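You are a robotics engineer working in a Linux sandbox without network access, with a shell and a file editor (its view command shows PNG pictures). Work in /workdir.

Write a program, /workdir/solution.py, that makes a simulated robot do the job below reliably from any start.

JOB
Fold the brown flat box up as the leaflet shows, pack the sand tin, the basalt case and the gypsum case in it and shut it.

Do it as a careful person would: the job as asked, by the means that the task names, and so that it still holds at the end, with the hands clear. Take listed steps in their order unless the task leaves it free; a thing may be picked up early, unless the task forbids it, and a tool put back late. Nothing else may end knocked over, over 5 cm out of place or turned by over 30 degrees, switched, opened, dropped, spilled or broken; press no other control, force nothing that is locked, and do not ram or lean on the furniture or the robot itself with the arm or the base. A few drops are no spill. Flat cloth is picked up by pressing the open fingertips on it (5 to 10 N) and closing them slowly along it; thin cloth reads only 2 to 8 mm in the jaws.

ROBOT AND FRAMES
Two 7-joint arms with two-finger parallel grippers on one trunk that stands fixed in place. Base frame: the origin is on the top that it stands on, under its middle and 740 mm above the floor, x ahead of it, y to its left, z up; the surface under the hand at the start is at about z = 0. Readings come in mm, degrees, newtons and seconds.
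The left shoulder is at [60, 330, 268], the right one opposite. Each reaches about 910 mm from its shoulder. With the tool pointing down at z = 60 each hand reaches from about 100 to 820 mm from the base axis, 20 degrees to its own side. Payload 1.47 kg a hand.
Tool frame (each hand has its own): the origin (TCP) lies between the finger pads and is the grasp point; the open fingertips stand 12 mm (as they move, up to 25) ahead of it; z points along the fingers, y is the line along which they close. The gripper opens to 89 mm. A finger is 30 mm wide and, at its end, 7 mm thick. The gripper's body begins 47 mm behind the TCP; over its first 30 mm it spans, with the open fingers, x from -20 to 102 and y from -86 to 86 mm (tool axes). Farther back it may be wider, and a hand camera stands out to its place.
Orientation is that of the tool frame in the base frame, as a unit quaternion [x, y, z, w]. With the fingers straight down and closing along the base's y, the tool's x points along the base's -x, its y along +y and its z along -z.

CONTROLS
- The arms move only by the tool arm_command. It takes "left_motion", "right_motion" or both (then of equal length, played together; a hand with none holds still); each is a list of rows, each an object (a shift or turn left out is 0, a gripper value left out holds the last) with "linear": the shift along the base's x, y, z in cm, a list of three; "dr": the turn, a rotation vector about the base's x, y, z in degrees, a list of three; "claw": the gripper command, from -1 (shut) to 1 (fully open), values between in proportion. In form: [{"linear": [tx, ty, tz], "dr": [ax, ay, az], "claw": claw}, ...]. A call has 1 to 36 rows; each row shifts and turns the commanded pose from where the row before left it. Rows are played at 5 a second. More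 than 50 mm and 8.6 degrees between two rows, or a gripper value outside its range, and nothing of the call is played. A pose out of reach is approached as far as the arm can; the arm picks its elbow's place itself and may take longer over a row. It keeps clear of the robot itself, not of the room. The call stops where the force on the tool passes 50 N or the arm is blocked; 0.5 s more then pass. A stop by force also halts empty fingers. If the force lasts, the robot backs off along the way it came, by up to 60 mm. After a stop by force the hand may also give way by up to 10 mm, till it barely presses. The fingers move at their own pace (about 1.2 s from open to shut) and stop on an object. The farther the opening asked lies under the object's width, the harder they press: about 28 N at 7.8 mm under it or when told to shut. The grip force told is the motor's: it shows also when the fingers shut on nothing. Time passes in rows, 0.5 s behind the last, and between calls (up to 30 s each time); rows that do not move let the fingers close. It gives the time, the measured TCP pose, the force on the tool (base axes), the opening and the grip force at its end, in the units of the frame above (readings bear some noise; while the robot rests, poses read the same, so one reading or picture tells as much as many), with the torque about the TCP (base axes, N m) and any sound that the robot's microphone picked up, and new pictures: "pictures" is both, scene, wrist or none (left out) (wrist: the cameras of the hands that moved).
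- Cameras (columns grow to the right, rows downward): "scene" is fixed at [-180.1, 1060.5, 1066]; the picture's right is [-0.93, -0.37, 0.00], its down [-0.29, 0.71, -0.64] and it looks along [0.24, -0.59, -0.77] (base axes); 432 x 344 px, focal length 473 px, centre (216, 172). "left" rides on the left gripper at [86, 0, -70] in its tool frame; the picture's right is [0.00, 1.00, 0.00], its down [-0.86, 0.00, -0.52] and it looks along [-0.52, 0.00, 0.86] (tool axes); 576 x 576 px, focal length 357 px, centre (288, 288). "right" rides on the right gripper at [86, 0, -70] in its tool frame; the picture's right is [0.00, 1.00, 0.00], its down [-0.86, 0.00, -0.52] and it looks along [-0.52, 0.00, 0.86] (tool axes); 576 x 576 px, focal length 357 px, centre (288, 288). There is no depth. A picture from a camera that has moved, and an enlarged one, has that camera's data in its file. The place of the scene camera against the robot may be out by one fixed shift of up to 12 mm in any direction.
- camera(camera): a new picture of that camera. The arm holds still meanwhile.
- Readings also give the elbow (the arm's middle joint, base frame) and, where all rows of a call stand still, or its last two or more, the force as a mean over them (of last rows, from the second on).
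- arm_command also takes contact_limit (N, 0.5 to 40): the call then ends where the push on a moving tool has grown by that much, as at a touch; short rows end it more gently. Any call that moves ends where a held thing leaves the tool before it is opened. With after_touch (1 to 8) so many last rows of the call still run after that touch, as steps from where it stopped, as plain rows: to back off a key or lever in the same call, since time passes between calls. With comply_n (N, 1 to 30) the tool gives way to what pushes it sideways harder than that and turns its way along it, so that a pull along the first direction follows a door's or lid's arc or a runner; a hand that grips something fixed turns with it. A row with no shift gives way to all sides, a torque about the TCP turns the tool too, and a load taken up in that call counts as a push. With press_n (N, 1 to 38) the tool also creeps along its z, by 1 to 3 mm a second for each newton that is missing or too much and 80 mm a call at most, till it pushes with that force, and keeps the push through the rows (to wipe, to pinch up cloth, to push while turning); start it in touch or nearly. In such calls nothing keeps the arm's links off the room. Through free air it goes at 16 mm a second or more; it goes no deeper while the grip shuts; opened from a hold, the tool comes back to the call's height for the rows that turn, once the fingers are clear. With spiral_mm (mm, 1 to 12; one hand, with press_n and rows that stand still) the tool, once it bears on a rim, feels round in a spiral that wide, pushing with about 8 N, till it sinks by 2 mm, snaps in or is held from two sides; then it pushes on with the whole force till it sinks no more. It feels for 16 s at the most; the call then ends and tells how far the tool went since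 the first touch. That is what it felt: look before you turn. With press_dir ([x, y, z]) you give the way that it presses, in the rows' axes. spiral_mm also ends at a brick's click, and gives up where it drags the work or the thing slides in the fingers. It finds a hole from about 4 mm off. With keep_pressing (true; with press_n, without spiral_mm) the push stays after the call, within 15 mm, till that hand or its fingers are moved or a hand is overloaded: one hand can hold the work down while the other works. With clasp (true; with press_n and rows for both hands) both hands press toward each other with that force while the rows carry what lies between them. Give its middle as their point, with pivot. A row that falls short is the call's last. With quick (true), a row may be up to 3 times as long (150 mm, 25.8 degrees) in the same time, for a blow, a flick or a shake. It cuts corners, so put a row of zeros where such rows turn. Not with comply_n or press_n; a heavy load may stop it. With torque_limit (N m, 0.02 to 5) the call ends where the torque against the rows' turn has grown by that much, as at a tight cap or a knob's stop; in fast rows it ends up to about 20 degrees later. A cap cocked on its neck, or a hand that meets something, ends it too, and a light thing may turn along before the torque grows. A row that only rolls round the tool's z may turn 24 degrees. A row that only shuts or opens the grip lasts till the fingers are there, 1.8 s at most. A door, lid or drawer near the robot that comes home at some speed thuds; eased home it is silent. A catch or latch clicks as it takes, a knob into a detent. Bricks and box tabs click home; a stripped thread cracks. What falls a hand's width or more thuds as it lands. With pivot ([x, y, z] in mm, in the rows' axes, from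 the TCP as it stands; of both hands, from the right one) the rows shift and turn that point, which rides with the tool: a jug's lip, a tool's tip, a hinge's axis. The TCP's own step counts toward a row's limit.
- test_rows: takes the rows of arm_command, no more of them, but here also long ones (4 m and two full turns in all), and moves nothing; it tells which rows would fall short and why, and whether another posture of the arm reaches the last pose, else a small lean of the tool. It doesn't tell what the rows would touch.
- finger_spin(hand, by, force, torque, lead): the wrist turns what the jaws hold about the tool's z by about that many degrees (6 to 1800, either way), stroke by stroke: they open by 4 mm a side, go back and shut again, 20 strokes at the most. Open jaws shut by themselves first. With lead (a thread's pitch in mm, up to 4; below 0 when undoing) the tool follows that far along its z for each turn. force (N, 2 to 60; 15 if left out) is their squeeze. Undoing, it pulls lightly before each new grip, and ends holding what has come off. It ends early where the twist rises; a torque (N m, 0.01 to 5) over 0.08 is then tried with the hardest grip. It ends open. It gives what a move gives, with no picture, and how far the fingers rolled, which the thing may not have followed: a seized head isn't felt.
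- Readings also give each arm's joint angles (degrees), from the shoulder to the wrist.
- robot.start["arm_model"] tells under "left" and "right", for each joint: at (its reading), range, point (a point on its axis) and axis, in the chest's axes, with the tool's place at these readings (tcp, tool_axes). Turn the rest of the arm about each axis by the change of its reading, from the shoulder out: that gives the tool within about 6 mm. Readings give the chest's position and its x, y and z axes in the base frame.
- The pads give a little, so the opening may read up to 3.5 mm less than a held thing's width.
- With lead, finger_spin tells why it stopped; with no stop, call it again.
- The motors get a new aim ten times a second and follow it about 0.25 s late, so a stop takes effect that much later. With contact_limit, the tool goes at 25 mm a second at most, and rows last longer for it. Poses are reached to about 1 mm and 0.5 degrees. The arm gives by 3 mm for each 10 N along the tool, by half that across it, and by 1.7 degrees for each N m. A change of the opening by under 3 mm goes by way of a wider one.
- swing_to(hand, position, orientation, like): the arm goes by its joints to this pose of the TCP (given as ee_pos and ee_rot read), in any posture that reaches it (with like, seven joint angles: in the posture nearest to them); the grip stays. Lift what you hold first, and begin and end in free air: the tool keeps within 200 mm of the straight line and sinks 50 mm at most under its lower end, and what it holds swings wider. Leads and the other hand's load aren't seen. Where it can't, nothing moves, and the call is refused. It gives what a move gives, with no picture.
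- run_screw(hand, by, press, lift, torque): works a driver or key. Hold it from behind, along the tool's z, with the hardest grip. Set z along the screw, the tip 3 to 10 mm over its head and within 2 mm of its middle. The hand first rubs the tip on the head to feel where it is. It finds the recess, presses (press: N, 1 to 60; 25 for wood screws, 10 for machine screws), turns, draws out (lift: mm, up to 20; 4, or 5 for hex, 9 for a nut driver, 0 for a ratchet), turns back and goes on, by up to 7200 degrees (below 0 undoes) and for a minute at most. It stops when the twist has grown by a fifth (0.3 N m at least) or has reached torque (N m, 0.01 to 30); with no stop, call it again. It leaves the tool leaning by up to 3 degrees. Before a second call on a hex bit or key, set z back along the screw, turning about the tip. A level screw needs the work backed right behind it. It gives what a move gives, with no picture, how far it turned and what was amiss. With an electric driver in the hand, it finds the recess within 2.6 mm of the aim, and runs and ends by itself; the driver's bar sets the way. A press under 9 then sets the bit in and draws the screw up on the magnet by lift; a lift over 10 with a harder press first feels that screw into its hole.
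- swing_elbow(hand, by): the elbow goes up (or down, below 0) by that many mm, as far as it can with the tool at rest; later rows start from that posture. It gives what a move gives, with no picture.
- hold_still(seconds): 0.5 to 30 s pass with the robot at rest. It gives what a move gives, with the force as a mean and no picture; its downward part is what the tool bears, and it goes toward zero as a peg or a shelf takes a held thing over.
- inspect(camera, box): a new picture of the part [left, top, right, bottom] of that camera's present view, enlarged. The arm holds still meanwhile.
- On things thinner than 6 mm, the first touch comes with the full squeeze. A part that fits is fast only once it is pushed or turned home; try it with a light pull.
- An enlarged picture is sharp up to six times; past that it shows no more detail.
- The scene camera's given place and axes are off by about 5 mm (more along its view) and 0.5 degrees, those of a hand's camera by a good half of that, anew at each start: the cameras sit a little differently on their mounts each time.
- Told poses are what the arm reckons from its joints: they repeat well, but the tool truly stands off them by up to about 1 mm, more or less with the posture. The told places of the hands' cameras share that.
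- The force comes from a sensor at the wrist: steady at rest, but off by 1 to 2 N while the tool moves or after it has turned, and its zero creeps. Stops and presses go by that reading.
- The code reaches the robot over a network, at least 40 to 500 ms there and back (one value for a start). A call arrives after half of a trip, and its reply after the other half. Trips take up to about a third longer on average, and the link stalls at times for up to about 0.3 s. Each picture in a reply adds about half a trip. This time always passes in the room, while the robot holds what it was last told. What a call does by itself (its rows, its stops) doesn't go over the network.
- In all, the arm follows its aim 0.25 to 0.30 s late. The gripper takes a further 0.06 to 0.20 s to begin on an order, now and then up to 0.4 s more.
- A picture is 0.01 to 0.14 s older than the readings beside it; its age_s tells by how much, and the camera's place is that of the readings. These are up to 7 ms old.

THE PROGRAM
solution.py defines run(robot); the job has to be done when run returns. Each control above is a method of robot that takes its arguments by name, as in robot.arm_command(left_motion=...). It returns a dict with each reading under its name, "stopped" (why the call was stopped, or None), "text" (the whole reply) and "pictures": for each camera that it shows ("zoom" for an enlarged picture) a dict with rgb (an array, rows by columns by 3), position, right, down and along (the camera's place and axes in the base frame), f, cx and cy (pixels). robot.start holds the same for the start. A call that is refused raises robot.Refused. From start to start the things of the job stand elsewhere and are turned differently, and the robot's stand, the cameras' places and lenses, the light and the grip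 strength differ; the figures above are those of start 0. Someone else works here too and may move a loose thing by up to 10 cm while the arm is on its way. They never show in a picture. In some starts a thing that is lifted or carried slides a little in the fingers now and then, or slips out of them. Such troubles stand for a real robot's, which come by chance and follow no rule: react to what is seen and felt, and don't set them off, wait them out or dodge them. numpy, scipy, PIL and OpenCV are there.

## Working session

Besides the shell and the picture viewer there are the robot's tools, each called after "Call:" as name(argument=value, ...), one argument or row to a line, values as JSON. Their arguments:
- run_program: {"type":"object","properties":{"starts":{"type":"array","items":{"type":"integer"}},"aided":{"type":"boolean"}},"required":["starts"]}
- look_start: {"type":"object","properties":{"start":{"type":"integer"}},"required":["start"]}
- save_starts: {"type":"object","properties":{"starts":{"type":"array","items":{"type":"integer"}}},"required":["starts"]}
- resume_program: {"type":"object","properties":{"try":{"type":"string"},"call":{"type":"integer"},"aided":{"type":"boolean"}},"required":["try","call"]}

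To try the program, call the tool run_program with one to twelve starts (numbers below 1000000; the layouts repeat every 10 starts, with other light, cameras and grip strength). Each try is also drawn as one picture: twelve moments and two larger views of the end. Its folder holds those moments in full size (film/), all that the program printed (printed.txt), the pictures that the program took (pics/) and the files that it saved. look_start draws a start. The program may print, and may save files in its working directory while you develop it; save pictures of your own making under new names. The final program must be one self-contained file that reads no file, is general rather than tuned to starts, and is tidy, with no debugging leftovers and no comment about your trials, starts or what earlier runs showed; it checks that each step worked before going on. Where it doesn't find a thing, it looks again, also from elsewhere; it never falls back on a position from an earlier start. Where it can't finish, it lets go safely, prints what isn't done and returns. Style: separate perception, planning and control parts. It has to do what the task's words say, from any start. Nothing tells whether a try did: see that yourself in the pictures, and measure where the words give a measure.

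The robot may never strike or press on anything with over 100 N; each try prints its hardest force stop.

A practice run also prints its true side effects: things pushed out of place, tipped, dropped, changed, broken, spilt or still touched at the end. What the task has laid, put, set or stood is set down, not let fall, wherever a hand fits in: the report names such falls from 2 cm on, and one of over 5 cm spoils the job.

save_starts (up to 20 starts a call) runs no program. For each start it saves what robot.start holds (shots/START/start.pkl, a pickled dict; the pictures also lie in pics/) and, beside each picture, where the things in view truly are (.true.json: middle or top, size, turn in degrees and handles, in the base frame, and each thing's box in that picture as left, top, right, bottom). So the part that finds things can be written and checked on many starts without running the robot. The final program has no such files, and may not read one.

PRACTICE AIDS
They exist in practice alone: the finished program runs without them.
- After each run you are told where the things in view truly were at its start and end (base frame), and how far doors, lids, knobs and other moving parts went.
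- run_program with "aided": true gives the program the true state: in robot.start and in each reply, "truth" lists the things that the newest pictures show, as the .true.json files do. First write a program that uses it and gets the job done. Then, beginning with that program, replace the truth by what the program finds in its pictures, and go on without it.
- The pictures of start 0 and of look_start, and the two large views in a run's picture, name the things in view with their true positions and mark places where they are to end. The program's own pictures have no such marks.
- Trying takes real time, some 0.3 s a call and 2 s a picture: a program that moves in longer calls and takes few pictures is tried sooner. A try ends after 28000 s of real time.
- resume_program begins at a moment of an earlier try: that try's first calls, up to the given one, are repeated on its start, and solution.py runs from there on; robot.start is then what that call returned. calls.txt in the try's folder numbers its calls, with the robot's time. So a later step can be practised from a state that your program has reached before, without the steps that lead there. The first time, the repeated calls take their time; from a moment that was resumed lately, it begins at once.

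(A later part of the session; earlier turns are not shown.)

Call:
run_program(
  starts=[120,121,122,123,124,125,126,127,128,129],
  aided=true,
)

```text
start 120: the program ran to its end; ended at 1443 s after 589 calls; force stops 0; side effects: none; picture: runs/052_start120/film.png
truly, at the start (base frame, mm): brown flat box middle [269.0, 303.0, 2.0], turned 173.0 degrees; sand tin middle [100.0, 551.0, 10.0], turned -158.0 degrees; brown flat box inside top [269.0, 301.0, 3.0], turned 173.0 degrees; basalt case middle [303.0, 534.0, 10.0], turned -99.0 degrees; gypsum case middle [-1.0, 476.0, 10.0], turned -138.0 degrees; box leaflet middle [515.0, 279.0, 133.0], turned -91.0 degrees; brown flat box left lid wing middle [344.0, 52.0, 2.0], turned to 0.0 degrees (shut 90.0, open 0.0); brown flat box inner wall middle [291.0, 477.0, 2.0], turned to -0.0 degrees (shut 90.0, open 0.0); brown flat box left back ear middle [368.0, 169.0, 2.0], turned to 0.0 degrees (shut 90.0, open 0.0); brown flat box wall top middle [288.0, 450.0, 2.0], turned to -0.0 degrees (shut 90.0, open 0.0); brown flat box left front ear middle [399.0, 410.0, 2.0], turned to -0.0 degrees (shut 90.0, open 0.0); brown flat box front wall middle [284.0, 423.0, 2.0], turned to -0.0 degrees (shut 90.0, open 0.0); brown flat box lid middle [239.0, 68.0, 2.0], turned to 0.0 degrees (shut 90.0, open 0.0); brown flat box left side middle [384.0, 288.0, 2.0], turned to 0.0 degrees (shut 90.0, open 0.0); brown flat box back wall middle [254.0, 183.0, 2.0], turned to -0.0 degrees (shut 90.0, open 0.0); brown flat box right front ear middle [170.0, 439.0, 2.0], turned to 0.0 degrees (shut 90.0, open 0.0)
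truly, at the end (base frame, mm): brown flat box inside top [264.0, 114.0, 3.0], turned -170.0 degrees; brown flat box wall top middle [247.0, 208.0, 50.0], turned to 81.2 degrees (shut 90.0, open 0.0); brown flat box inner wall middle [248.0, 204.0, 27.0], turned to 97.8 degrees (shut 90.0, open 0.0); brown flat box back wall middle [281.0, 21.0, 26.0], turned to 90.5 degrees (shut 90.0, open 0.0); brown flat box front wall middle [246.0, 211.0, 26.0], turned to 89.5 degrees (shut 90.0, open 0.0); brown flat box lid middle [264.0, 111.0, 46.0], turned to 91.6 degrees (shut 90.0, open 0.0); brown flat box lid flap middle [248.0, 200.0, 23.0], turned to 92.2 degrees (shut 90.0, open 0.0); brown flat box right lid wing middle [178.0, 98.0, 27.0], turned to 87.8 degrees (shut 90.0, open 0.0); brown flat box left lid wing middle [350.0, 130.0, 27.0], turned to 87.8 degrees (shut 90.0, open 0.0); brown flat box right side middle [173.0, 99.0, 26.0], turned to 89.4 degrees (shut 90.0, open 0.0); brown flat box left side middle [354.0, 132.0, 26.0], turned to 89.4 degrees (shut 90.0, open 0.0); box leaflet middle [515.0, 279.0, 133.0], turned -91.0 degrees
truly, parts that move: brown flat box left lid wing turns from 90 (shut) to 0 (open) degrees: 0 at the start, 0 to 119.1 on the way, 87.8 at the end; brown flat box inner wall turns from 90 (shut) to 0 (open) degrees: -0 at the start, -0 to 109.7 on the way, 97.8 at the end; brown flat box left back ear turns from 90 (shut) to 0 (open) degrees: 0 at the start, -27.9 to 166.8 on the way, 90 at the end; brown flat box wall top turns from 90 (shut) to 0 (open) degrees: -0 at the start, -0 to 97.1 on the way, 81.2 at the end; brown flat box left front ear turns from 90 (shut) to 0 (open) degrees: -0 at the start, -27.9 to 166.8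 on the way, 89.6 at the end; brown flat box front wall turns from 90 (shut) to 0 (open) degrees: -0 at the start, -0.1 to 90.5 on the way, 89.5 at the end; brown flat box lid turns from 90 (shut) to 0 (open) degrees: 0 at the start, -1.1 to 91.6 on the way, 91.6 at the end; brown flat box left side turns from 90 (shut) to 0 (open) degrees: 0 at the start, 0 to 146.5 on the way, 89.4 at the end

start 121: the program ran to its end; ended at 299 s after 144 calls; force stops 0; side effects: none; picture: runs/052_start121/film.png
truly, at the start (base frame, mm): brown flat box middle [97.0, 167.0, 2.0], turned 4.0 degrees; sand tin middle [22.0, -116.0, 10.0], turned -17.0 degrees; brown flat box inside top [97.0, 169.0, 3.0], turned 4.0 degrees; basalt case middle [232.0, -152.0, 10.0], turned 60.0 degrees; gypsum case middle [121.0, -150.0, 10.0], turned 87.0 degrees; brown flat box right front ear middle [221.0, 53.0, 2.0], turned to -0.0 degrees (shut 90.0, open 0.0); brown flat box right back ear middle [204.0, 295.0, 2.0], turned to 0.0 degrees (shut 90.0, open 0.0); brown flat box right side middle [213.0, 176.0, 2.0], turned to 0.0 degrees (shut 90.0, open 0.0); brown flat box inner wall middle [110.0, -7.0, 2.0], turned to 0.0 degrees (shut 90.0, open 0.0); brown flat box right lid wing middle [185.0, 414.0, 2.0], turned to 0.0 degrees (shut 90.0, open 0.0); brown flat box wall top middle [108.0, 19.0, 2.0], turned to -0.0 degrees (shut 90.0, open 0.0); brown flat box front wall middle [106.0, 47.0, 2.0], turned to -0.0 degrees (shut 90.0, open 0.0)
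truly, at the end (base frame, mm): brown flat box middle [97.0, 167.0, 2.0], turned 4.0 degrees; sand tin middle [-124.0, -99.0, 10.0], turned -64.0 degrees; brown flat box inside top [97.0, 169.0, 3.0], turned 4.0 degrees; basalt case middle [232.0, -152.0, 10.0], turned 60.0 degrees; gypsum case middle [121.0, -150.0, 10.0], turned 87.0 degrees; brown flat box left front ear middle [-9.0, 37.0, 2.0], turned to -0.0 degrees (shut 90.0, open 0.0); box leaflet middle [-222.0, 188.0, 133.0], turned 93.0 degrees; brown flat box inner wall middle [110.0, -7.0, 2.0], turned to 0.0 degrees (shut 90.0, open 0.0); brown flat box wall top middle [108.0, 19.0, 2.0], turned to -0.0 degrees (shut 90.0, open 0.0); brown flat box right side middle [213.0, 176.0, 2.0], turned to 0.0 degrees (shut 90.0, open 0.0); brown flat box right front ear middle [221.0, 53.0, 2.0], turned to -0.0 degrees (shut 90.0, open 0.0); brown flat box front wall middle [106.0, 47.0, 2.0], turned to -0.0 degrees (shut 90.0, open 0.0); brown flat box left side middle [-18.0, 159.0, 2.0], turned to 0.0 degrees (shut 90.0, open 0.0); brown flat box right back ear middle [204.0, 295.0, 2.0], turned to 0.0 degrees (shut 90.0, open 0.0)
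truly, parts that move: brown flat box right front ear turns from 90 (shut) to 0 (open) degrees: -0 at the start, -0 to -0 on the way, -0 at the end; brown flat box right back ear turns from 90 (shut) to 0 (open) degrees: 0 at the start, 0 to 0 on the way, 0 at the end; brown flat box right side turns from 90 (shut) to 0 (open) degrees: 0 at the start, 0 to 0 on the way, 0 at the end; brown flat box inner wall turns from 90 (shut) to 0 (open) degrees: 0 at the start, 0 to 0 on the way, 0 at the end; brown flat box right lid wing turns from 90 (shut) to 0 (open) degrees: 0 at the start, 0 to 0 on the way, 0 at the end; brown flat box wall top turns from 90 (shut) to 0 (open) degrees: -0 at the start, -0 to -0 on the way, -0 at the end; brown flat box front wall turns from 90 (shut) to 0 (open) degrees: -0 at the start, -0 to -0 on the way, -0 at the end; brown flat box back wall turns from 90 (shut) to 0 (open) degrees: -0 at the start, -0 to -0 on the way, -0 at the end

start 122: the program ran to its end; ended at 327 s after 159 calls; force stops 0; side effects: none; picture: runs/052_start122/film.png
truly, at the start (base frame, mm): brown flat box middle [127.0, -156.0, 2.0], turned 176.0 degrees; sand tin middle [253.0, 82.0, 10.0], turned -75.0 degrees; brown flat box inside top [127.0, -158.0, 3.0], turned 176.0 degrees; basalt case middle [144.0, 137.0, 10.0], turned 160.0 degrees; box leaflet middle [420.0, -145.0, 133.0], turned -85.0 degrees; brown flat box left side middle [242.0, -165.0, 2.0], turned to 0.0 degrees (shut 90.0, open 0.0); brown flat box left front ear middle [251.0, -43.0, 2.0], turned to -0.0 degrees (shut 90.0, open 0.0); brown flat box left back ear middle [233.0, -285.0, 2.0], turned to 0.0 degrees (shut 90.0, open 0.0); brown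 flat box front wall middle [136.0, -36.0, 2.0], turned to -0.0 degrees (shut 90.0, open 0.0); brown flat box left lid wing middle [215.0, -403.0, 2.0], turned to 0.0 degrees (shut 90.0, open 0.0); brown flat box inner wall middle [140.0, 18.0, 2.0], turned to 0.0 degrees (shut 90.0, open 0.0); brown flat box wall top middle [138.0, -9.0, 2.0], turned to -0.0 degrees (shut 90.0, open 0.0); brown flat box back wall middle [118.0, -277.0, 2.0], turned to -0.0 degrees (shut 90.0, open 0.0)
truly, at the end (base frame, mm): brown flat box middle [127.0, -156.0, 2.0], turned 176.0 degrees; brown flat box inside top [127.0, -158.0, 3.0], turned 176.0 degrees; basalt case middle [498.0, -475.0, 10.0], turned 180.0 degrees; gypsum case middle [48.0, -624.0, 10.0], turned 45.0 degrees; brown flat box back wall middle [118.0, -277.0, 2.0], turned to -0.0 degrees (shut 90.0, open 0.0); brown flat box left side middle [242.0, -165.0, 2.0], turned to 0.0 degrees (shut 90.0, open 0.0); brown flat box right side middle [11.0, -148.0, 2.0], turned to 0.0 degrees (shut 90.0, open 0.0); brown flat box front wall middle [136.0, -36.0, 2.0], turned to -0.0 degrees (shut 90.0, open 0.0); brown flat box wall top middle [138.0, -9.0, 2.0], turned to -0.0 degrees (shut 90.0, open 0.0); brown flat box left back ear middle [233.0, -285.0, 2.0], turned to 0.0 degrees (shut 90.0, open 0.0); brown flat box right back ear middle [3.0, -268.0, 2.0], turned to 0.0 degrees (shut 90.0, open 0.0); brown flat box left front ear middle [251.0, -43.0, 2.0], turned to -0.0 degrees (shut 90.0, open 0.0); brown flat box right front ear middle [21.0, -26.0, 2.0], turned to -0.0 degrees (shut 90.0, open 0.0); brown flat box inner wall middle [140.0, 18.0, 2.0], turned to 0.0 degrees (shut 90.0, open 0.0); box leaflet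 middle [420.0, -145.0, 133.0], turned -85.0 degrees; brown flat box lid middle [109.0, -392.0, 2.0], turned to 0.0 degrees (shut 90.0, open 0.0)
truly, parts that move: brown flat box left side turns from 90 (shut) to 0 (open) degrees: 0 at the start, 0 to 0 on the way, 0 at the end; brown flat box left front ear turns from 90 (shut) to 0 (open) degrees: -0 at the start, -0 to -0 on the way, -0 at the end; brown flat box left back ear turns from 90 (shut) to 0 (open) degrees: 0 at the start, 0 to 0 on the way, 0 at the end; brown flat box front wall turns from 90 (shut) to 0 (open) degrees: -0 at the start, -0 to -0 on the way, -0 at the end; brown flat box left lid wing turns from 90 (shut) to 0 (open) degrees: 0 at the start, 0 to 0 on the way, 0 at the end; brown flat box inner wall turns from 90 (shut) to 0 (open) degrees: 0 at the start, 0 to 0 on the way, 0 at the end; brown flat box wall top turns from 90 (shut) to 0 (open) degrees: -0 at the start, -0 to -0 on the way, -0 at the end; brown flat box back wall turns from 90 (shut) to 0 (open) degrees: -0 at the start, -0 to -0 on the way, -0 at the end

start 123: the program ran to its end; ended at 1441 s after 656 calls; force stops 0; side effects: none; picture: runs/052_start123/film.png
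truly, at the start (base frame, mm): brown flat box middle [132.0, 162.0, 2.0], turned 1.0 degrees; sand tin middle [191.0, -115.0, 10.0], turned -119.0 degrees; brown flat box inside top [132.0, 164.0, 3.0], turned 1.0 degrees; basalt case middle [180.0, -216.0, 10.0], turned -114.0 degrees; gypsum case middle [45.0, -111.0, 10.0], turned -90.0 degrees; brown flat box right side middle [248.0, 164.0, 2.0], turned to 0.0 degrees (shut 90.0, open 0.0); brown flat box right back ear middle [246.0, 284.0, 2.0], turned to 0.0 degrees (shut 90.0, open 0.0); brown flat box right front ear middle [249.0, 41.0, 2.0], turned to -0.0 degrees (shut 90.0, open 0.0); brown flat box right lid wing middle [235.0, 403.0, 2.0], turned to 0.0 degrees (shut 90.0, open 0.0); brown flat box back wall middle [131.0, 283.0, 2.0], turned to -0.0 degrees (shut 90.0, open 0.0); brown flat box inner wall middle [134.0, -13.0, 2.0], turned to 0.0 degrees (shut 90.0, open 0.0); brown flat box front wall middle [133.0, 42.0, 2.0], turned to -0.0 degrees (shut 90.0, open 0.0); brown flat box wall top middle [134.0, 14.0, 2.0], turned to -0.0 degrees (shut 90.0, open 0.0); brown flat box lid middle [129.0, 399.0, 2.0], turned to 0.0 degrees (shut 90.0, open 0.0)
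truly, at the end (base frame, mm): brown flat box inside top [216.0, -63.0, 3.0], turned 3.0 degrees; brown flat box wall top middle [221.0, -158.0, 50.0], turned to 82.0 degrees (shut 90.0, open 0.0); brown flat box back wall middle [212.0, 32.0, 26.0], turned to 90.5 degrees (shut 90.0, open 0.0); brown flat box lid middle [216.0, -60.0, 46.0], turned to 91.6 degrees (shut 90.0, open 0.0); brown flat box inner wall middle [221.0, -154.0, 27.0], turned to 97.1 degrees (shut 90.0, open 0.0); brown flat box front wall middle [221.0, -161.0, 26.0], turned to 89.5 degrees (shut 90.0, open 0.0); brown flat box lid flap middle [221.0, -150.0, 23.0], turned to 91.0 degrees (shut 90.0, open 0.0); brown flat box right lid wing middle [304.0, -58.0, 27.0], turned to 87.8 degrees (shut 90.0, open 0.0); brown flat box left lid wing middle [129.0, -67.0, 27.0], turned to 87.8 degrees (shut 90.0, open 0.0); brown flat box right side middle [308.0, -60.0, 26.0], turned to 89.5 degrees (shut 90.0, open 0.0); brown flat box left side middle [125.0, -69.0, 26.0], turned to 89.7 degrees (shut 90.0, open 0.0)
truly, parts that move: brown flat box right side turns from 90 (shut) to 0 (open) degrees: 0 at the start, 0 to 146.4 on the way, 89.5 at the end; brown flat box right back ear turns from 90 (shut) to 0 (open) degrees: 0 at the start, -27.9 to 167.9 on the way, 90 at the end; brown flat box right front ear turns from 90 (shut) to 0 (open) degrees: -0 at the start, -27.9 to 166.7 on the way, 89.6 at the end; brown flat box right lid wing turns from 90 (shut) to 0 (open) degrees: 0 at the start, -0.6 to 122.3 on the way, 87.8 at the end; brown flat box back wall turns from 90 (shut) to 0 (open) degrees: -0 at the start, -0.4 to 90.5 on the way, 90.5 at the end; brown flat box inner wall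 turns from 90 (shut) to 0 (open) degrees: 0 at the start, 0 to 109.4 on the way, 97.1 at the end; brown flat box front wall turns from 90 (shut) to 0 (open) degrees: -0 at the start, -0.1 to 90.5 on the way, 89.5 at the end; brown flat box wall top turns from 90 (shut) to 0 (open) degrees: -0 at the start, -0 to 97.3 on the way, 82 at the end

start 124: the program ran to its end; ended at 387 s after 188 calls; force stops 0; side effects: none; picture: runs/052_start124/film.png
truly, at the start (base frame, mm): brown flat box middle [160.0, -158.0, 2.0], turned -177.0 degrees; sand tin middle [330.0, 105.0, 10.0], turned -166.0 degrees; brown flat box inside top [160.0, -159.0, 3.0], turned -177.0 degrees; basalt case middle [28.0, 143.0, 10.0], turned -15.0 degrees; gypsum case middle [178.0, 167.0, 10.0], turned 160.0 degrees; box leaflet middle [456.0, -292.0, 133.0], turned -92.0 degrees; brown flat box left side middle [275.0, -151.0, 2.0], turned to 0.0 degrees (shut 90.0, open 0.0); brown flat box left front ear middle [268.0, -29.0, 2.0], turned to -0.0 degrees (shut 90.0, open 0.0); brown flat box left back ear middle [282.0, -271.0, 2.0], turned to 0.0 degrees (shut 90.0, open 0.0); brown flat box front wall middle [153.0, -37.0, 2.0], turned to -0.0 degrees (shut 90.0, open 0.0); brown flat box wall top middle [151.0, -10.0, 2.0], turned to -0.0 degrees (shut 90.0, open 0.0); brown flat box inner wall middle [150.0, 17.0, 2.0], turned to 0.0 degrees (shut 90.0, open 0.0); brown flat box back wall middle [167.0, -278.0, 2.0], turned to -0.0 degrees (shut 90.0, open 0.0); brown flat box left lid wing middle [279.0, -391.0, 2.0], turned to 0.0 degrees (shut 90.0, open 0.0)
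truly, at the end (base frame, mm): brown flat box middle [160.0, -158.0, 2.0], turned -177.0 degrees; brown flat box inside top [160.0, -159.0, 3.0], turned -177.0 degrees; gypsum case middle [25.0, -599.0, 10.0], turned -180.0 degrees; brown flat box lid flap middle [179.0, -504.0, 2.0], turned to 0.0 degrees (shut 90.0, open 0.0); brown flat box front wall middle [153.0, -37.0, 2.0], turned to -0.0 degrees (shut 90.0, open 0.0); brown flat box lid middle [173.0, -394.0, 2.0], turned to 0.0 degrees (shut 90.0, open 0.0); brown flat box wall top middle [151.0, -10.0, 2.0], turned to -0.0 degrees (shut 90.0, open 0.0); brown flat box left side middle [275.0, -151.0, 2.0], turned to 0.0 degrees (shut 90.0, open 0.0); brown flat box inner wall middle [150.0, 17.0, 2.0], turned to 0.0 degrees (shut 90.0, open 0.0); brown flat box left front ear middle [268.0, -29.0, 2.0], turned to -0.0 degrees (shut 90.0, open 0.0); brown flat box right side middle [44.0, -164.0, 2.0], turned to 0.0 degrees (shut 90.0, open 0.0); brown flat box right lid wing middle [68.0, -403.0, 2.0], turned to 0.0 degrees (shut 90.0, open 0.0); brown flat box left lid wing middle [279.0, -391.0, 2.0], turned to 0.0 degrees (shut 90.0, open 0.0); brown flat box right front ear middle [37.0, -42.0, 2.0], turned to -0.0 degrees (shut 90.0, open 0.0); brown flat box back wall middle [167.0, -278.0, 2.0], turned to -0.0 degrees (shut 90.0, open 0.0); brown flat box left back ear middle [282.0, -271.0, 2.0], turned to 0.0 degrees (shut 90.0, open 0.0)
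truly, parts that move: brown flat box left side turns from 90 (shut) to 0 (open) degrees: 0 at the start, 0 to 0 on the way, 0 at the end; brown flat box left front ear turns from 90 (shut) to 0 (open) degrees: -0 at the start, -0 to -0 on the way, -0 at the end; brown flat box left back ear turns from 90 (shut) to 0 (open) degrees: 0 at the start, 0 to 0 on the way, 0 at the end; brown flat box front wall turns from 90 (shut) to 0 (open) degrees: -0 at the start, -0 to -0 on the way, -0 at the end; brown flat box wall top turns from 90 (shut) to 0 (open) degrees: -0 at the start, -0 to -0 on the way, -0 at the end; brown flat box inner wall turns from 90 (shut) to 0 (open) degrees: 0 at the start, 0 to 0 on the way, 0 at the end; brown flat box back wall turns from 90 (shut) to 0 (open) degrees: -0 at the start, -0 to -0 on the way, -0 at the end; brown flat box left lid wing turns from 90 (shut) to 0 (open) degrees: 0 at the start, 0 to 0 on the way, 0 at the end

start 125: the program ran to its end; ended at 681 s after 346 calls; force stops 3, the hardest at 64 N; side effects: post basalt was dropped, not set down; post gypsum was dropped, not set down; picture: runs/052_start125/film.png
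truly, at the start (base frame, mm): brown flat box middle [163.0, -128.0, 2.0], turned 172.0 degrees; sand tin middle [197.0, 151.0, 10.0], turned 133.0 degrees; brown flat box inside top [163.0, -130.0, 3.0], turned 172.0 degrees; basalt case middle [345.0, 206.0, 10.0], turned 99.0 degrees; gypsum case middle [327.0, 106.0, 10.0], turned 52.0 degrees; box leaflet middle [403.0, -230.0, 133.0], turned -94.0 degrees; brown flat box left side middle [277.0, -145.0, 2.0], turned to 0.0 degrees (shut 90.0, open 0.0); brown flat box left front ear middle [295.0, -23.0, 2.0], turned to -0.0 degrees (shut 90.0, open 0.0); brown flat box left back ear middle [260.0, -264.0, 2.0], turned to 0.0 degrees (shut 90.0, open 0.0); brown flat box inner wall middle [188.0, 45.0, 2.0], turned to 0.0 degrees (shut 90.0, open 0.0); brown flat box front wall middle [180.0, -9.0, 2.0], turned to -0.0 degrees (shut 90.0, open 0.0); brown flat box wall top middle [184.0, 18.0, 2.0], turned to -0.0 degrees (shut 90.0, open 0.0); brown flat box back wall middle [146.0, -248.0, 2.0], turned to -0.0 degrees (shut 90.0, open 0.0); brown flat box left lid wing middle [234.0, -380.0, 2.0], turned to 0.0 degrees (shut 90.0, open 0.0)
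truly, at the end (base frame, mm): brown flat box middle [225.0, 119.0, 2.0], turned 163.0 degrees; sand tin middle [549.0, 247.0, 10.0], turned 132.0 degrees; brown flat box inside top [224.0, 117.0, 3.0], turned 163.0 degrees; basalt case middle [590.0, 313.0, 10.0], turned 105.0 degrees; gypsum case middle [567.0, 90.0, 10.0], turned 42.0 degrees; brown flat box left back ear middle [285.0, -24.0, 25.0], turned to -13.3 degrees (shut 90.0, open 0.0); brown flat box left side middle [314.0, 93.0, 26.0], turned to 87.5 degrees (shut 90.0, open 0.0); brown flat box back wall middle [190.0, 3.0, 2.0], turned to 0.0 degrees (shut 90.0, open 0.0); brown flat box right side middle [114.0, 152.0, 2.0], turned to 0.1 degrees (shut 90.0, open 0.0); brown flat box right back ear middle [80.0, 37.0, 2.0], turned to 0.2 degrees (shut 90.0, open 0.0); brown flat box left front ear middle [355.0, 207.0, 25.0], turned to -13.3 degrees (shut 90.0, open 0.0); brown flat box lid middle [157.0, -107.0, 2.0], turned to -0.0 degrees (shut 90.0, open 0.0); brown flat box left lid wing middle [258.0, -141.0, 2.0], turned to 0.0 degrees (shut 90.0, open 0.0); brown flat box front wall middle [259.0, 235.0, 2.0], turned to 0.2 degrees (shut 90.0, open 0.0); brown flat box right front ear middle [149.0, 269.0, 2.0], turned to 0.2 degrees (shut 90.0, open 0.0); brown flat box right lid wing middle [55.0, -80.0, 2.0], turned to 0.1 degrees (shut 90.0, open 0.0)
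truly, parts that move: brown flat box left side turns from 90 (shut) to 0 (open) degrees: 0 at the start, 0 to 146.6 on the way, 87.5 at the end; brown flat box left front ear turns from 90 (shut) to 0 (open) degrees: -0 at the start, -27.9 to -0 on the way, -13.3 at the end; brown flat box left back ear turns from 90 (shut) to 0 (open) degrees: 0 at the start, -27.9 to 0.2 on the way, -13.3 at the end; brown flat box inner wall turns from 90 (shut) to 0 (open) degrees: 0 at the start, 0 to 0 on the way, -0 at the end; brown flat box front wall turns from 90 (shut) to 0 (open) degrees: -0 at the start, -0 to 0.2 on the way, 0.2 at the end; brown flat box wall top turns from 90 (shut) to 0 (open) degrees: -0 at the start, -0 to -0 on the way, -0 at the end; brown flat box back wall turns from 90 (shut) to 0 (open) degrees: -0 at the start, -0.1 to 0.3 on the way, 0 at the end; brown flat box left lid wing turns from 90 (shut) to 0 (open) degrees: 0 at the start, 0 to 0 on the way, 0 at the end

start 126: the program ran to its end; ended at 295 s after 130 calls; force stops 4, the hardest at 50 N; side effects: none; picture: runs/052_start126/film.png
truly, at the start (base frame, mm): brown flat box middle [211.0, -211.0, 2.0], turned -178.0 degrees; sand tin middle [123.0, 71.0, 10.0], turned 148.0 degrees; brown flat box inside top [211.0, -213.0, 3.0], turned -178.0 degrees; basalt case middle [247.0, 237.0, 10.0], turned 125.0 degrees; gypsum case middle [256.0, 53.0, 10.0], turned 83.0 degrees; box leaflet middle [470.0, -92.0, 133.0], turned -89.0 degrees; brown flat box left side middle [327.0, -208.0, 2.0], turned to 0.0 degrees (shut 90.0, open 0.0); brown flat box left front ear middle [323.0, -85.0, 2.0], turned to -0.0 degrees (shut 90.0, open 0.0); brown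 flat box left back ear middle [330.0, -328.0, 2.0], turned to 0.0 degrees (shut 90.0, open 0.0); brown flat box front wall middle [207.0, -91.0, 2.0], turned to -0.0 degrees (shut 90.0, open 0.0); brown flat box back wall middle [215.0, -332.0, 2.0], turned to -0.0 degrees (shut 90.0, open 0.0); brown flat box wall top middle [206.0, -63.0, 2.0], turned to -0.0 degrees (shut 90.0, open 0.0); brown flat box left lid wing middle [324.0, -447.0, 2.0], turned to 0.0 degrees (shut 90.0, open 0.0); brown flat box inner wall middle [206.0, -36.0, 2.0], turned to 0.0 degrees (shut 90.0, open 0.0); brown flat box lid middle [219.0, -448.0, 2.0], turned to 0.0 degrees (shut 90.0, open 0.0); brown flat box right side middle [95.0, -215.0, 2.0], turned to 0.0 degrees (shut 90.0, open 0.0)
truly, at the end (base frame, mm): brown flat box middle [127.0, -161.0, 2.0], turned -177.0 degrees; brown flat box inside top [127.0, -162.0, 3.0], turned -177.0 degrees; gypsum case middle [525.0, 226.0, 10.0], turned 90.0 degrees; brown flat box back wall middle [134.0, -281.0, 2.0], turned to 0.0 degrees (shut 90.0, open 0.0); brown flat box left side middle [242.0, -154.0, 2.0], turned to 0.1 degrees (shut 90.0, open 0.0); brown flat box left back ear middle [249.0, -274.0, 2.0], turned to 0.1 degrees (shut 90.0, open 0.0); brown flat box right side middle [11.0, -168.0, 2.0], turned to 0.1 degrees (shut 90.0, open 0.0); brown flat box right back ear middle [19.0, -288.0, 2.0], turned to 0.1 degrees (shut 90.0, open 0.0); brown flat box front wall middle [120.0, -40.0, 2.0], turned to 0.2 degrees (shut 90.0, open 0.0); brown flat box lid middle [141.0, -397.0, 2.0], turned to -0.0 degrees (shut 90.0, open 0.0); brown flat box left front ear middle [235.0, -32.0, 2.0], turned to -0.0 degrees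 (shut 90.0, open 0.0); brown flat box left lid wing middle [247.0, -393.0, 2.0], turned to 0.0 degrees (shut 90.0, open 0.0); brown flat box wall top middle [118.0, -13.0, 2.0], turned to 0.0 degrees (shut 90.0, open 0.0); brown flat box right lid wing middle [36.0, -406.0, 2.0], turned to 0.0 degrees (shut 90.0, open 0.0); brown flat box right front ear middle [4.0, -46.0, 2.0], turned to -0.0 degrees (shut 90.0, open 0.0); brown flat box inner wall middle [116.0, 14.0, 2.0], turned to -0.0 degrees (shut 90.0, open 0.0)
truly, parts that move: brown flat box left side turns from 90 (shut) to 0 (open) degrees: 0 at the start, 0 to 0.1 on the way, 0.1 at the end; brown flat box left front ear turns from 90 (shut) to 0 (open) degrees: -0 at the start, -0 to -0 on the way, -0 at the end; brown flat box left back ear turns from 90 (shut) to 0 (open) degrees: 0 at the start, 0 to 0.1 on the way, 0.1 at the end; brown flat box front wall turns from 90 (shut) to 0 (open) degrees: -0 at the start, -0 to 0.2 on the way, 0.2 at the end; brown flat box back wall turns from 90 (shut) to 0 (open) degrees: -0 at the start, -0 to -0 on the way, 0 at the end; brown flat box wall top turns from 90 (shut) to 0 (open) degrees: -0 at the start, -0 to -0 on the way, 0 at the end; brown flat box left lid wing turns from 90 (shut) to 0 (open) degrees: 0 at the start, 0 to 0 on the way, 0 at the end; brown flat box inner wall turns from 90 (shut) to 0 (open) degrees: 0 at the start, 0 to 0 on the way, -0 at the end

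start 127: the program ran to its end; ended at 400 s after 187 calls; force stops 0; side effects: none; picture: runs/052_start127/film.png
truly, at the start (base frame, mm): brown flat box middle [111.0, -160.0, 2.0], turned -178.0 degrees; sand tin middle [62.0, 203.0, 10.0], turned 41.0 degrees; brown flat box inside top [111.0, -162.0, 3.0], turned -178.0 degrees; basalt case middle [92.0, 103.0, 10.0], turned 75.0 degrees; gypsum case middle [172.0, 257.0, 10.0], turned -92.0 degrees; box leaflet middle [438.0, -207.0, 133.0], turned -78.0 degrees; brown flat box left side middle [227.0, -156.0, 2.0], turned to 0.0 degrees (shut 90.0, open 0.0); brown flat box left front ear middle [222.0, -34.0, 2.0], turned to -0.0 degrees (shut 90.0, open 0.0); brown flat box left back ear middle [231.0, -276.0, 2.0], turned to 0.0 degrees (shut 90.0, open 0.0); brown flat box front wall middle [106.0, -39.0, 2.0], turned to -0.0 degrees (shut 90.0, open 0.0); brown flat box wall top middle [105.0, -12.0, 2.0], turned to -0.0 degrees (shut 90.0, open 0.0); brown flat box inner wall middle [104.0, 15.0, 2.0], turned to 0.0 degrees (shut 90.0, open 0.0); brown flat box back wall middle [115.0, -281.0, 2.0], turned to -0.0 degrees (shut 90.0, open 0.0); brown flat box left lid wing middle [226.0, -396.0, 2.0], turned to 0.0 degrees (shut 90.0, open 0.0)
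truly, at the end (base frame, mm): brown flat box middle [111.0, -160.0, 2.0], turned -178.0 degrees; sand tin middle [62.0, 203.0, 10.0], turned 41.0 degrees; brown flat box inside top [111.0, -162.0, 3.0], turned -178.0 degrees; basalt case middle [92.0, 103.0, 10.0], turned 75.0 degrees; gypsum case middle [172.0, 257.0, 10.0], turned -92.0 degrees; brown flat box inner wall middle [104.0, 15.0, 2.0], turned to 0.0 degrees (shut 90.0, open 0.0); brown flat box wall top middle [105.0, -12.0, 2.0], turned to -0.0 degrees (shut 90.0, open 0.0); brown flat box front wall middle [106.0, -39.0, 2.0], turned to -0.0 degrees (shut 90.0, open 0.0); brown flat box right front ear middle [-9.0, -42.0, 2.0], turned to -0.0 degrees (shut 90.0, open 0.0); brown flat box left front ear middle [222.0, -34.0, 2.0], turned to -0.0 degrees (shut 90.0, open 0.0); brown flat box right side middle [-5.0, -165.0, 2.0], turned to 0.0 degrees (shut 90.0, open 0.0); brown flat box left side middle [227.0, -156.0, 2.0], turned to 0.0 degrees (shut 90.0, open 0.0)
truly, parts that move: brown flat box left side turns from 90 (shut) to 0 (open) degrees: 0 at the start, 0 to 0 on the way, 0 at the end; brown flat box left front ear turns from 90 (shut) to 0 (open) degrees: -0 at the start, -0 to -0 on the way, -0 at the end; brown flat box left back ear turns from 90 (shut) to 0 (open) degrees: 0 at the start, 0 to 0 on the way, 0 at the end; brown flat box front wall turns from 90 (shut) to 0 (open) degrees: -0 at the start, -0 to -0 on the way, -0 at the end; brown flat box wall top turns from 90 (shut) to 0 (open) degrees: -0 at the start, -0 to -0 on the way, -0 at the end; brown flat box inner wall turns from 90 (shut) to 0 (open) degrees: 0 at the start, 0 to 0 on the way, 0 at the end; brown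 flat box back wall turns from 90 (shut) to 0 (open) degrees: -0 at the start, -0 to -0 on the way, -0 at the end; brown flat box left lid wing turns from 90 (shut) to 0 (open) degrees: 0 at the start, 0 to 0 on the way, 0 at the end

start 128: the program ran to its end; ended at 467 s after 154 calls; force stops 0; side effects: none; picture: runs/052_start128/film.png
truly, at the start (base frame, mm): brown flat box middle [246.0, -168.0, 2.0], turned -179.0 degrees; sand tin middle [15.0, 203.0, 10.0], turned 65.0 degrees; brown flat box inside top [246.0, -169.0, 3.0], turned -179.0 degrees; gypsum case middle [172.0, 249.0, 10.0], turned -56.0 degrees; box leaflet middle [483.0, -230.0, 133.0], turned -93.0 degrees; brown flat box left front ear middle [360.0, -43.0, 2.0], turned to -0.0 degrees (shut 90.0, open 0.0); brown flat box left side middle [362.0, -166.0, 2.0], turned to -0.0 degrees (shut 90.0, open 0.0); brown flat box wall top middle [244.0, -19.0, 2.0], turned to 0.0 degrees (shut 90.0, open 0.0); brown flat box front wall middle [244.0, -47.0, 2.0], turned to 0.0 degrees (shut 90.0, open 0.0); brown flat box inner wall middle [243.0, 8.0, 2.0], turned to 0.0 degrees (shut 90.0, open 0.0); brown flat box left back ear middle [364.0, -286.0, 2.0], turned to 0.0 degrees (shut 90.0, open 0.0); brown flat box right front ear middle [129.0, -47.0, 2.0], turned to 0.0 degrees (shut 90.0, open 0.0); brown flat box back wall middle [248.0, -288.0, 2.0], turned to -0.0 degrees (shut 90.0, open 0.0)
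truly, at the end (base frame, mm): brown flat box middle [246.0, -168.0, 2.0], turned -179.0 degrees; sand tin middle [16.0, 201.0, 10.0], turned 65.0 degrees; brown flat box inside top [246.0, -169.0, 3.0], turned -179.0 degrees; basalt case middle [39.0, 102.0, 10.0], turned 2.0 degrees; gypsum case middle [172.0, 249.0, 10.0], turned -56.0 degrees; brown flat box right front ear middle [129.0, -47.0, 2.0], turned to 0.0 degrees (shut 90.0, open 0.0); brown flat box inner wall middle [243.0, 8.0, 2.0], turned to 0.0 degrees (shut 90.0, open 0.0); brown flat box wall top middle [244.0, -19.0, 2.0], turned to 0.0 degrees (shut 90.0, open 0.0); brown flat box front wall middle [244.0, -47.0, 2.0], turned to 0.0 degrees (shut 90.0, open 0.0); brown flat box right side middle [131.0, -169.0, 2.0], turned to 0.0 degrees (shut 90.0, open 0.0); brown flat box left front ear middle [360.0, -43.0, 2.0], turned to -0.0 degrees (shut 90.0, open 0.0); brown flat box left side middle [362.0, -166.0, 2.0], turned to -0.0 degrees (shut 90.0, open 0.0); brown flat box right back ear middle [133.0, -290.0, 2.0], turned to 0.0 degrees (shut 90.0, open 0.0)
truly, parts that move: brown flat box left front ear turns from 90 (shut) to 0 (open) degrees: -0 at the start, -0 to -0 on the way, -0 at the end; brown flat box left side turns from 90 (shut) to 0 (open) degrees: -0 at the start, -0 to -0 on the way, -0 at the end; brown flat box wall top turns from 90 (shut) to 0 (open) degrees: 0 at the start, 0 to 0 on the way, 0 at the end; brown flat box front wall turns from 90 (shut) to 0 (open) degrees: 0 at the start, 0 to 0 on the way, 0 at the end; brown flat box inner wall turns from 90 (shut) to 0 (open) degrees: 0 at the start, 0 to 0 on the way, 0 at the end; brown flat box left back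 ear turns from 90 (shut) to 0 (open) degrees: 0 at the start, 0 to 0 on the way, 0 at the end; brown flat box right front ear turns from 90 (shut) to 0 (open) degrees: 0 at the start, 0 to 0 on the way, 0 at the end; brown flat box back wall turns from 90 (shut) to 0 (open) degrees: -0 at the start, -0 to -0 on the way, -0 at the end

start 129: the program ran to its end; ended at 150 s after 86 calls; force stops 0; side effects: none; picture: runs/052_start129/film.png
truly, at the start (base frame, mm): brown flat box middle [171.0, -103.0, 2.0], turned 170.0 degrees; sand tin middle [74.0, 223.0, 10.0], turned 18.0 degrees; brown flat box inside top [171.0, -105.0, 3.0], turned 170.0 degrees; basalt case middle [176.0, 193.0, 10.0], turned -54.0 degrees; gypsum case middle [189.0, 303.0, 10.0], turned -170.0 degrees; box leaflet middle [476.0, -150.0, 133.0], turned -89.0 degrees; brown flat box left front ear middle [306.0, -3.0, 2.0], turned to -0.0 degrees (shut 90.0, open 0.0); brown flat box left side middle [285.0, -124.0, 2.0], turned to 0.0 degrees (shut 90.0, open 0.0); brown flat box wall top middle [197.0, 43.0, 2.0], turned to -0.0 degrees (shut 90.0, open 0.0); brown flat box inner wall middle [202.0, 69.0, 2.0], turned to 0.0 degrees (shut 90.0, open 0.0); brown flat box front wall middle [192.0, 16.0, 2.0], turned to -0.0 degrees (shut 90.0, open 0.0); brown flat box left back ear middle [263.0, -242.0, 2.0], turned to 0.0 degrees (shut 90.0, open 0.0)
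truly, at the end (base frame, mm): brown flat box middle [133.0, -103.0, 2.0], turned 170.0 degrees; sand tin middle [74.0, 223.0, 10.0], turned 18.0 degrees; brown flat box inside top [132.0, -105.0, 3.0], turned 170.0 degrees; basalt case middle [176.0, 193.0, 10.0], turned -54.0 degrees; gypsum case middle [189.0, 303.0, 10.0], turned -170.0 degrees; brown flat box back wall middle [111.0, -222.0, 2.0], turned to -0.0 degrees (shut 90.0, open 0.0); brown flat box right back ear middle [-3.0, -201.0, 2.0], turned to 0.1 degrees (shut 90.0, open 0.0); brown flat box left back ear middle [225.0, -242.0, 2.0], turned to 0.1 degrees (shut 90.0, open 0.0); brown flat box right side middle [19.0, -82.0, 2.0], turned to 0.1 degrees (shut 90.0, open 0.0); brown flat box left side middle [247.0, -124.0, 2.0], turned to 0.1 degrees (shut 90.0, open 0.0); brown flat box lid middle [90.0, -336.0, 2.0], turned to 0.0 degrees (shut 90.0, open 0.0); brown flat box right lid wing middle [-15.0, -320.0, 2.0], turned to 0.0 degrees (shut 90.0, open 0.0); brown flat box left lid wing middle [194.0, -358.0, 2.0], turned to 0.0 degrees (shut 90.0, open 0.0); brown flat box front wall middle [155.0, 16.0, 2.0], turned to 0.2 degrees (shut 90.0, open 0.0); brown flat box wall top middle [160.0, 42.0, 2.0], turned to -0.0 degrees (shut 90.0, open 0.0); brown flat box right front ear middle [41.0, 38.0, 2.0], turned to -0.0 degrees (shut 90.0, open 0.0)
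truly, parts that move: brown flat box left front ear turns from 90 (shut) to 0 (open) degrees: -0 at the start, -0 to -0 on the way, -0 at the end; brown flat box left side turns from 90 (shut) to 0 (open) degrees: 0 at the start, 0 to 0.1 on the way, 0.1 at the end; brown flat box wall top turns from 90 (shut) to 0 (open) degrees: -0 at the start, -0 to -0 on the way, -0 at the end; brown flat box inner wall turns from 90 (shut) to 0 (open) degrees: 0 at the start, 0 to 0 on the way, 0 at the end; brown flat box front wall turns from 90 (shut) to 0 (open) degrees: -0 at the start, -0 to 0.2 on the way, 0.2 at the end; brown flat box left back ear turns from 90 (shut) to 0 (open) degrees: 0 at the start, 0 to 0.1 on the way, 0.1 at the end; brown flat box back wall turns from 90 (shut) to 0 (open) degrees: -0 at the start, -0 to -0 on the way, -0 at the end; brown flat box left lid wing turns from 90 (shut) to 0 (open) degrees: 0 at the start, 0 to 0 on the way, 0 at the end
```

```bash
cd /workdir; python3 dev/rep.py 052
```

```text
052_start120: P D D rls rrs 
    [406 #152] Setback: the edge of the right side does not come up | rrs flfe flbe C frfe frbe rfwol clickclick C rlw rrw rlf rbwl P P P P llwi <F=101(87)#555> <LW=103(87)#555> <RW=104(87)#555> slfi <L=84(91)#572> <F=102(92)#572> slfi 
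    [1443 #589] END [] cpu 227 |  
    agree 0.9 err [1.8 1.8 0.3] felt (([-1.5,-0.9]),([1.3,-0.3]))
052_start121: P 
    [132 #58] Setback: the fingers have no proper hold on the sample | P 
    [252 #124] Setback: the hands find no free way | 
    [264 #129] Setback: the hands find no free way | 
    [275 #134] Setback: the hands find no free way | 
    [287 #139] Setback: the hands find no free way | 
    [299 #144] END ['raise the left side', 'raise the right side', 'fold the left front ear in', 'fold the left back ear in', 'fold the right fro |  
    agree 0.98 err [0.2 2.6 0.2] felt []
052_start122: P P 
    [208 #95] REFUSED swing_to it found no way there; nothing moved | 
    [208 #96] REFUSED swing_to it found no way there; nothing moved | P 
    [247 #115]  left hand  (row 13: the arm would meet the other arm; short by 32.0 mm and 4.0 degrees) | 
    [256 #121]  left hand  (row 2: the arm would meet the other arm; short by 13.0 mm and 1.0 degrees) | 
    [269 #133]  left hand  (row 11: the arm would meet the other arm; short by 34.0 mm and 2.0 degrees) | 
    [289 #143]  left hand  (row 11: the arm would meet the other arm; short by 36.0 mm and 2.0 degrees) | 
    [310 #154]  left hand  (row 11: the arm would meet the other arm; short by 35.0 mm and 2.0 degrees) | 
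    [327 #159] END ['raise the left side', 'raise the right side', 'fold the left front ear in', 'fold the left back ear in', 'fold the right fro |  
    agree 0.99 err [0.3 0.2 0.2] felt []
052_start123: P P rrs P C rls flbe C flfe frfe frbe rfwol clickclick C rlw rrw rlf rbwl 
    [1024 #449]  the left forearm leant on something, up to 9 N | P 
    [1051 #461] REFUSED swing_to it found no way there; nothing moved | 
    [1051 #462] REFUSED swing_to it found no way there; nothing moved | 
    [1051 #463] REFUSED swing_to it found no way there; nothing moved | 
    [1051 #464] REFUSED swing_to it found no way there; nothing moved | P 
    [1082 #487]  stopped in row 3 (left hand): the held thing left the tool | 
    [1084 #487] Setback: stopped in row 3 (left hand): the held thing left the tool | 
    [1084 #489]  stopped in row 18 (left hand): the force on the tool changed by as much as was asked | P 
    [1126 #511] REFUSED swing_to it found no way there; nothing moved | 
    [1126 #512] REFUSED swing_to it found no way there; nothing moved | 
    [1126 #513] REFUSED swing_to it found no way there; nothing moved | P C llwi <LW=109(88)#585> <RW=102(87)#585> slfi <L=84(92)#604> slfi slfi slfi 
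    [1441 #656] END ['shut the lid with its flap inside'] cpu 158 |  
    agree 0.87 err [1.5 1.5 0.4] felt (([-1.2,-1.]),([0.9,0.1]))
052_start124: P 
    [120 #62]  stopped in row 6 (left hand): the held thing left the tool | 
    [123 #62] Setback: stopped in row 6 (left hand): the held thing left the tool | 
    [124 #64]  stopped in row 6 (left hand): the force on the tool changed by as much as was asked | 
    [180 #110]  right hand  (row 33: the arm would meet the other arm; short by 22.0 mm and 7.0 degrees) | 
    [211 #115]  right hand  (row 2: the arm would meet the other arm; short by 6.0 mm and 0.0 degrees) | P P 
    [364 #171]  left hand  (row 11: the arm would meet the other arm; short by 16.0 mm and 2.0 degrees) | 
    [374 #177]  left hand  (row 5: the arm would meet the other arm; short by 14.0 mm and 2.0 degrees) | 
    [381 #183]  left hand  (row 2: the arm would meet the other arm; short by 12.0 mm and 1.0 degrees) | 
    [387 #188] END ['raise the left side', 'raise the right side', 'fold the left front ear in', 'fold the left back ear in', 'fold the right fro |  
    agree 0.99 err [0.6 1.7 0.2] felt []
052_start125: P 
    [119 #62]  stopped in row 4 (left hand): the force on the tool passed its limit at 50 N | 
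    [121 #62] Setback: stopped in row 4 (left hand): the force on the tool passed its limit at 50 N | P 
    [216 #117] Setback: the fingers have no proper hold on the sample | P 
    [260 #136]  stopped in row 10 (left hand): the force on the tool passed its limit at 64 N | 
    [262 #136] Setback: stopped in row 10 (left hand): the force on the tool passed its limit at 64 N | 
    [263 #138]  stopped in row 2 (left hand): the force on the tool changed by as much as was asked | P 
    [348 #193]  stopped in row 9 (left hand): the force on the tool passed its limit at 50 N | 
    [350 #193] Setback: stopped in row 9 (left hand): the force on the tool passed its limit at 50 N | 
    [351 #195]  stopped in row 4 (left hand): the force on the tool changed by as much as was asked | D D rls C rrs 
    [672 #341] Setback: the edge of the right side does not come up | 
    [681 #346] END ['raise the right side', 'fold the left front ear in', 'fold the left back ear in', 'fold the right front ear in', 'fold the r |  
    agree 0.94 err [1.4 1.2 0.4] felt (([0.8,0.3]),([0.8,0.3]))
052_start126: P 
    [150 #70]  stopped in row 24 (left hand): the force on the tool passed its limit at 50 N | 
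    [158 #70] Setback: stopped in row 24 (left hand): the force on the tool passed its limit at 50 N | 
    [165 #76]  stopped in row 4 (left hand): the force on the tool passed its limit at 50 N | 
    [167 #76] Setback: stopped in row 4 (left hand): the force on the tool passed its limit at 50 N | 
    [174 #82]  stopped in row 4 (left hand): the force on the tool passed its limit at 50 N | 
    [175 #82] Setback: stopped in row 4 (left hand): the force on the tool passed its limit at 50 N | 
    [182 #88]  stopped in row 4 (left hand): the force on the tool passed its limit at 50 N | 
    [184 #88] Setback: stopped in row 4 (left hand): the force on the tool passed its limit at 50 N | P D 
    [281 #125]  left hand  (row 31: the arm would meet the other arm; short by 3.0 mm and 0.0 degrees) | 
    [291 #128]  left hand  (row 2: the arm would meet the other arm; short by 6.0 mm and 0.0 degrees) | 
    [295 #130] END ['raise the left side', 'raise the right side', 'fold the left front ear in', 'fold the left back ear in', 'fold the right fro |  
    agree 0.99 err [1.2 0.4 0.2] felt []
052_start127: 
    [69 #47]  left hand  (row 29: the arm would meet the other arm; short by 1.0 mm and 5.0 degrees) | 
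    [159 #100]  the left forearm leant on something, up to 9 N / stopped in row 30 (left hand): the arm was blocked (arm near the robot's body) | 
    [169 #100] Setback: stopped in row 30 (left hand): the arm was blocked (arm near the robot's body) | 
    [265 #158]  right hand  (row 24: the arm would meet the other arm; short by 11.0 mm and 1.0 degrees) | 
    [309 #163]  right hand  (row 1: the arm would meet the other arm; short by 10.0 mm and 0.0 degrees) | 
    [318 #168]  right hand  (row 27: the arm would meet the other arm; short by 28.0 mm and 1.0 degrees) | 
    [347 #173]  right hand  (row 3: the arm would meet the other arm; short by 10.0 mm and 0.0 degrees) | 
    [365 #182]  right hand  (row 27: the arm would meet the other arm; short by 32.0 mm and 1.0 degrees) | 
    [396 #187]  right hand  (row 3: the arm would meet the other arm; short by 10.0 mm and 0.0 degrees) | 
    [400 #187] END ['raise the left side', 'raise the right side', 'fold the left front ear in', 'fold the left back ear in', 'fold the right fro |  
    agree 0.96 err [0.7 1.3 0.1] felt []
052_start128: P 
    [161 #60] Setback: the hands find no free way | 
    [166 #62]  stopped in row 20 (right hand): the force on the tool changed by as much as was asked | 
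    [294 #113]  right hand  (row 12: the arm would meet the other arm; short by 5.0 mm and 2.0 degrees) | 
    [346 #125]  right hand  (row 26: the arm would meet the other arm; short by 12.0 mm and 4.0 degrees) | 
    [356 #128]  right hand  (row 1: the arm would meet the other arm; short by 4.0 mm and 0.0 degrees) | 
    [399 #137]  right hand  (row 26: the arm would meet the other arm; short by 14.0 mm and 5.0 degrees) | 
    [408 #140]  right hand  (row 1: the arm would meet the other arm; short by 5.0 mm and 0.0 degrees) | 
    [454 #149]  right hand  (row 26: the arm would meet the other arm; short by 4.0 mm and 1.0 degrees) | 
    [463 #152]  right hand  (row 1: the arm would meet the other arm; short by 7.0 mm and 0.0 degrees) | 
    [467 #154] END ['raise the left side', 'raise the right side', 'fold the left front ear in', 'fold the left back ear in', 'fold the right fro |  
    agree 1.0 err [0.7 1.  0.2] felt []
052_start129: D 
    [116 #57]  left hand  (row 2: the arm would meet the other arm; short by 36.0 mm and 0.0 degrees) | 
    [119 #60]  left hand  (row 1: the arm would meet the other arm; short by 10.0 mm and 0.0 degrees) | 
    [122 #63]  left hand  (row 2: the arm would meet the other arm; short by 45.0 mm and 0.0 degrees) | 
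    [126 #66]  left hand  (row 1: the arm would meet the other arm; short by 10.0 mm and 0.0 degrees) | 
    [129 #69]  left hand  (row 2: the arm would meet the other arm; short by 45.0 mm and 0.0 degrees) | 
    [133 #72]  left hand  (row 1: the arm would meet the other arm; short by 10.0 mm and 0.0 degrees) | 
    [136 #75]  left hand  (row 2: the arm would meet the other arm; short by 45.0 mm and 0.0 degrees) | 
    [140 #78]  left hand  (row 1: the arm would meet the other arm; short by 10.0 mm and 0.0 degrees) | 
    [143 #81]  left hand  (row 2: the arm would meet the other arm; short by 45.0 mm and 0.0 degrees) | 
    [147 #84]  left hand  (row 1: the arm would meet the other arm; short by 10.0 mm and 0.0 degrees) | 
    [150 #86] END ['raise the left side', 'raise the right side', 'fold the left front ear in', 'fold the left back ear in', 'fold the right fro |  
    agree 0.97 err [0.8 0.4 0.1] felt []
```

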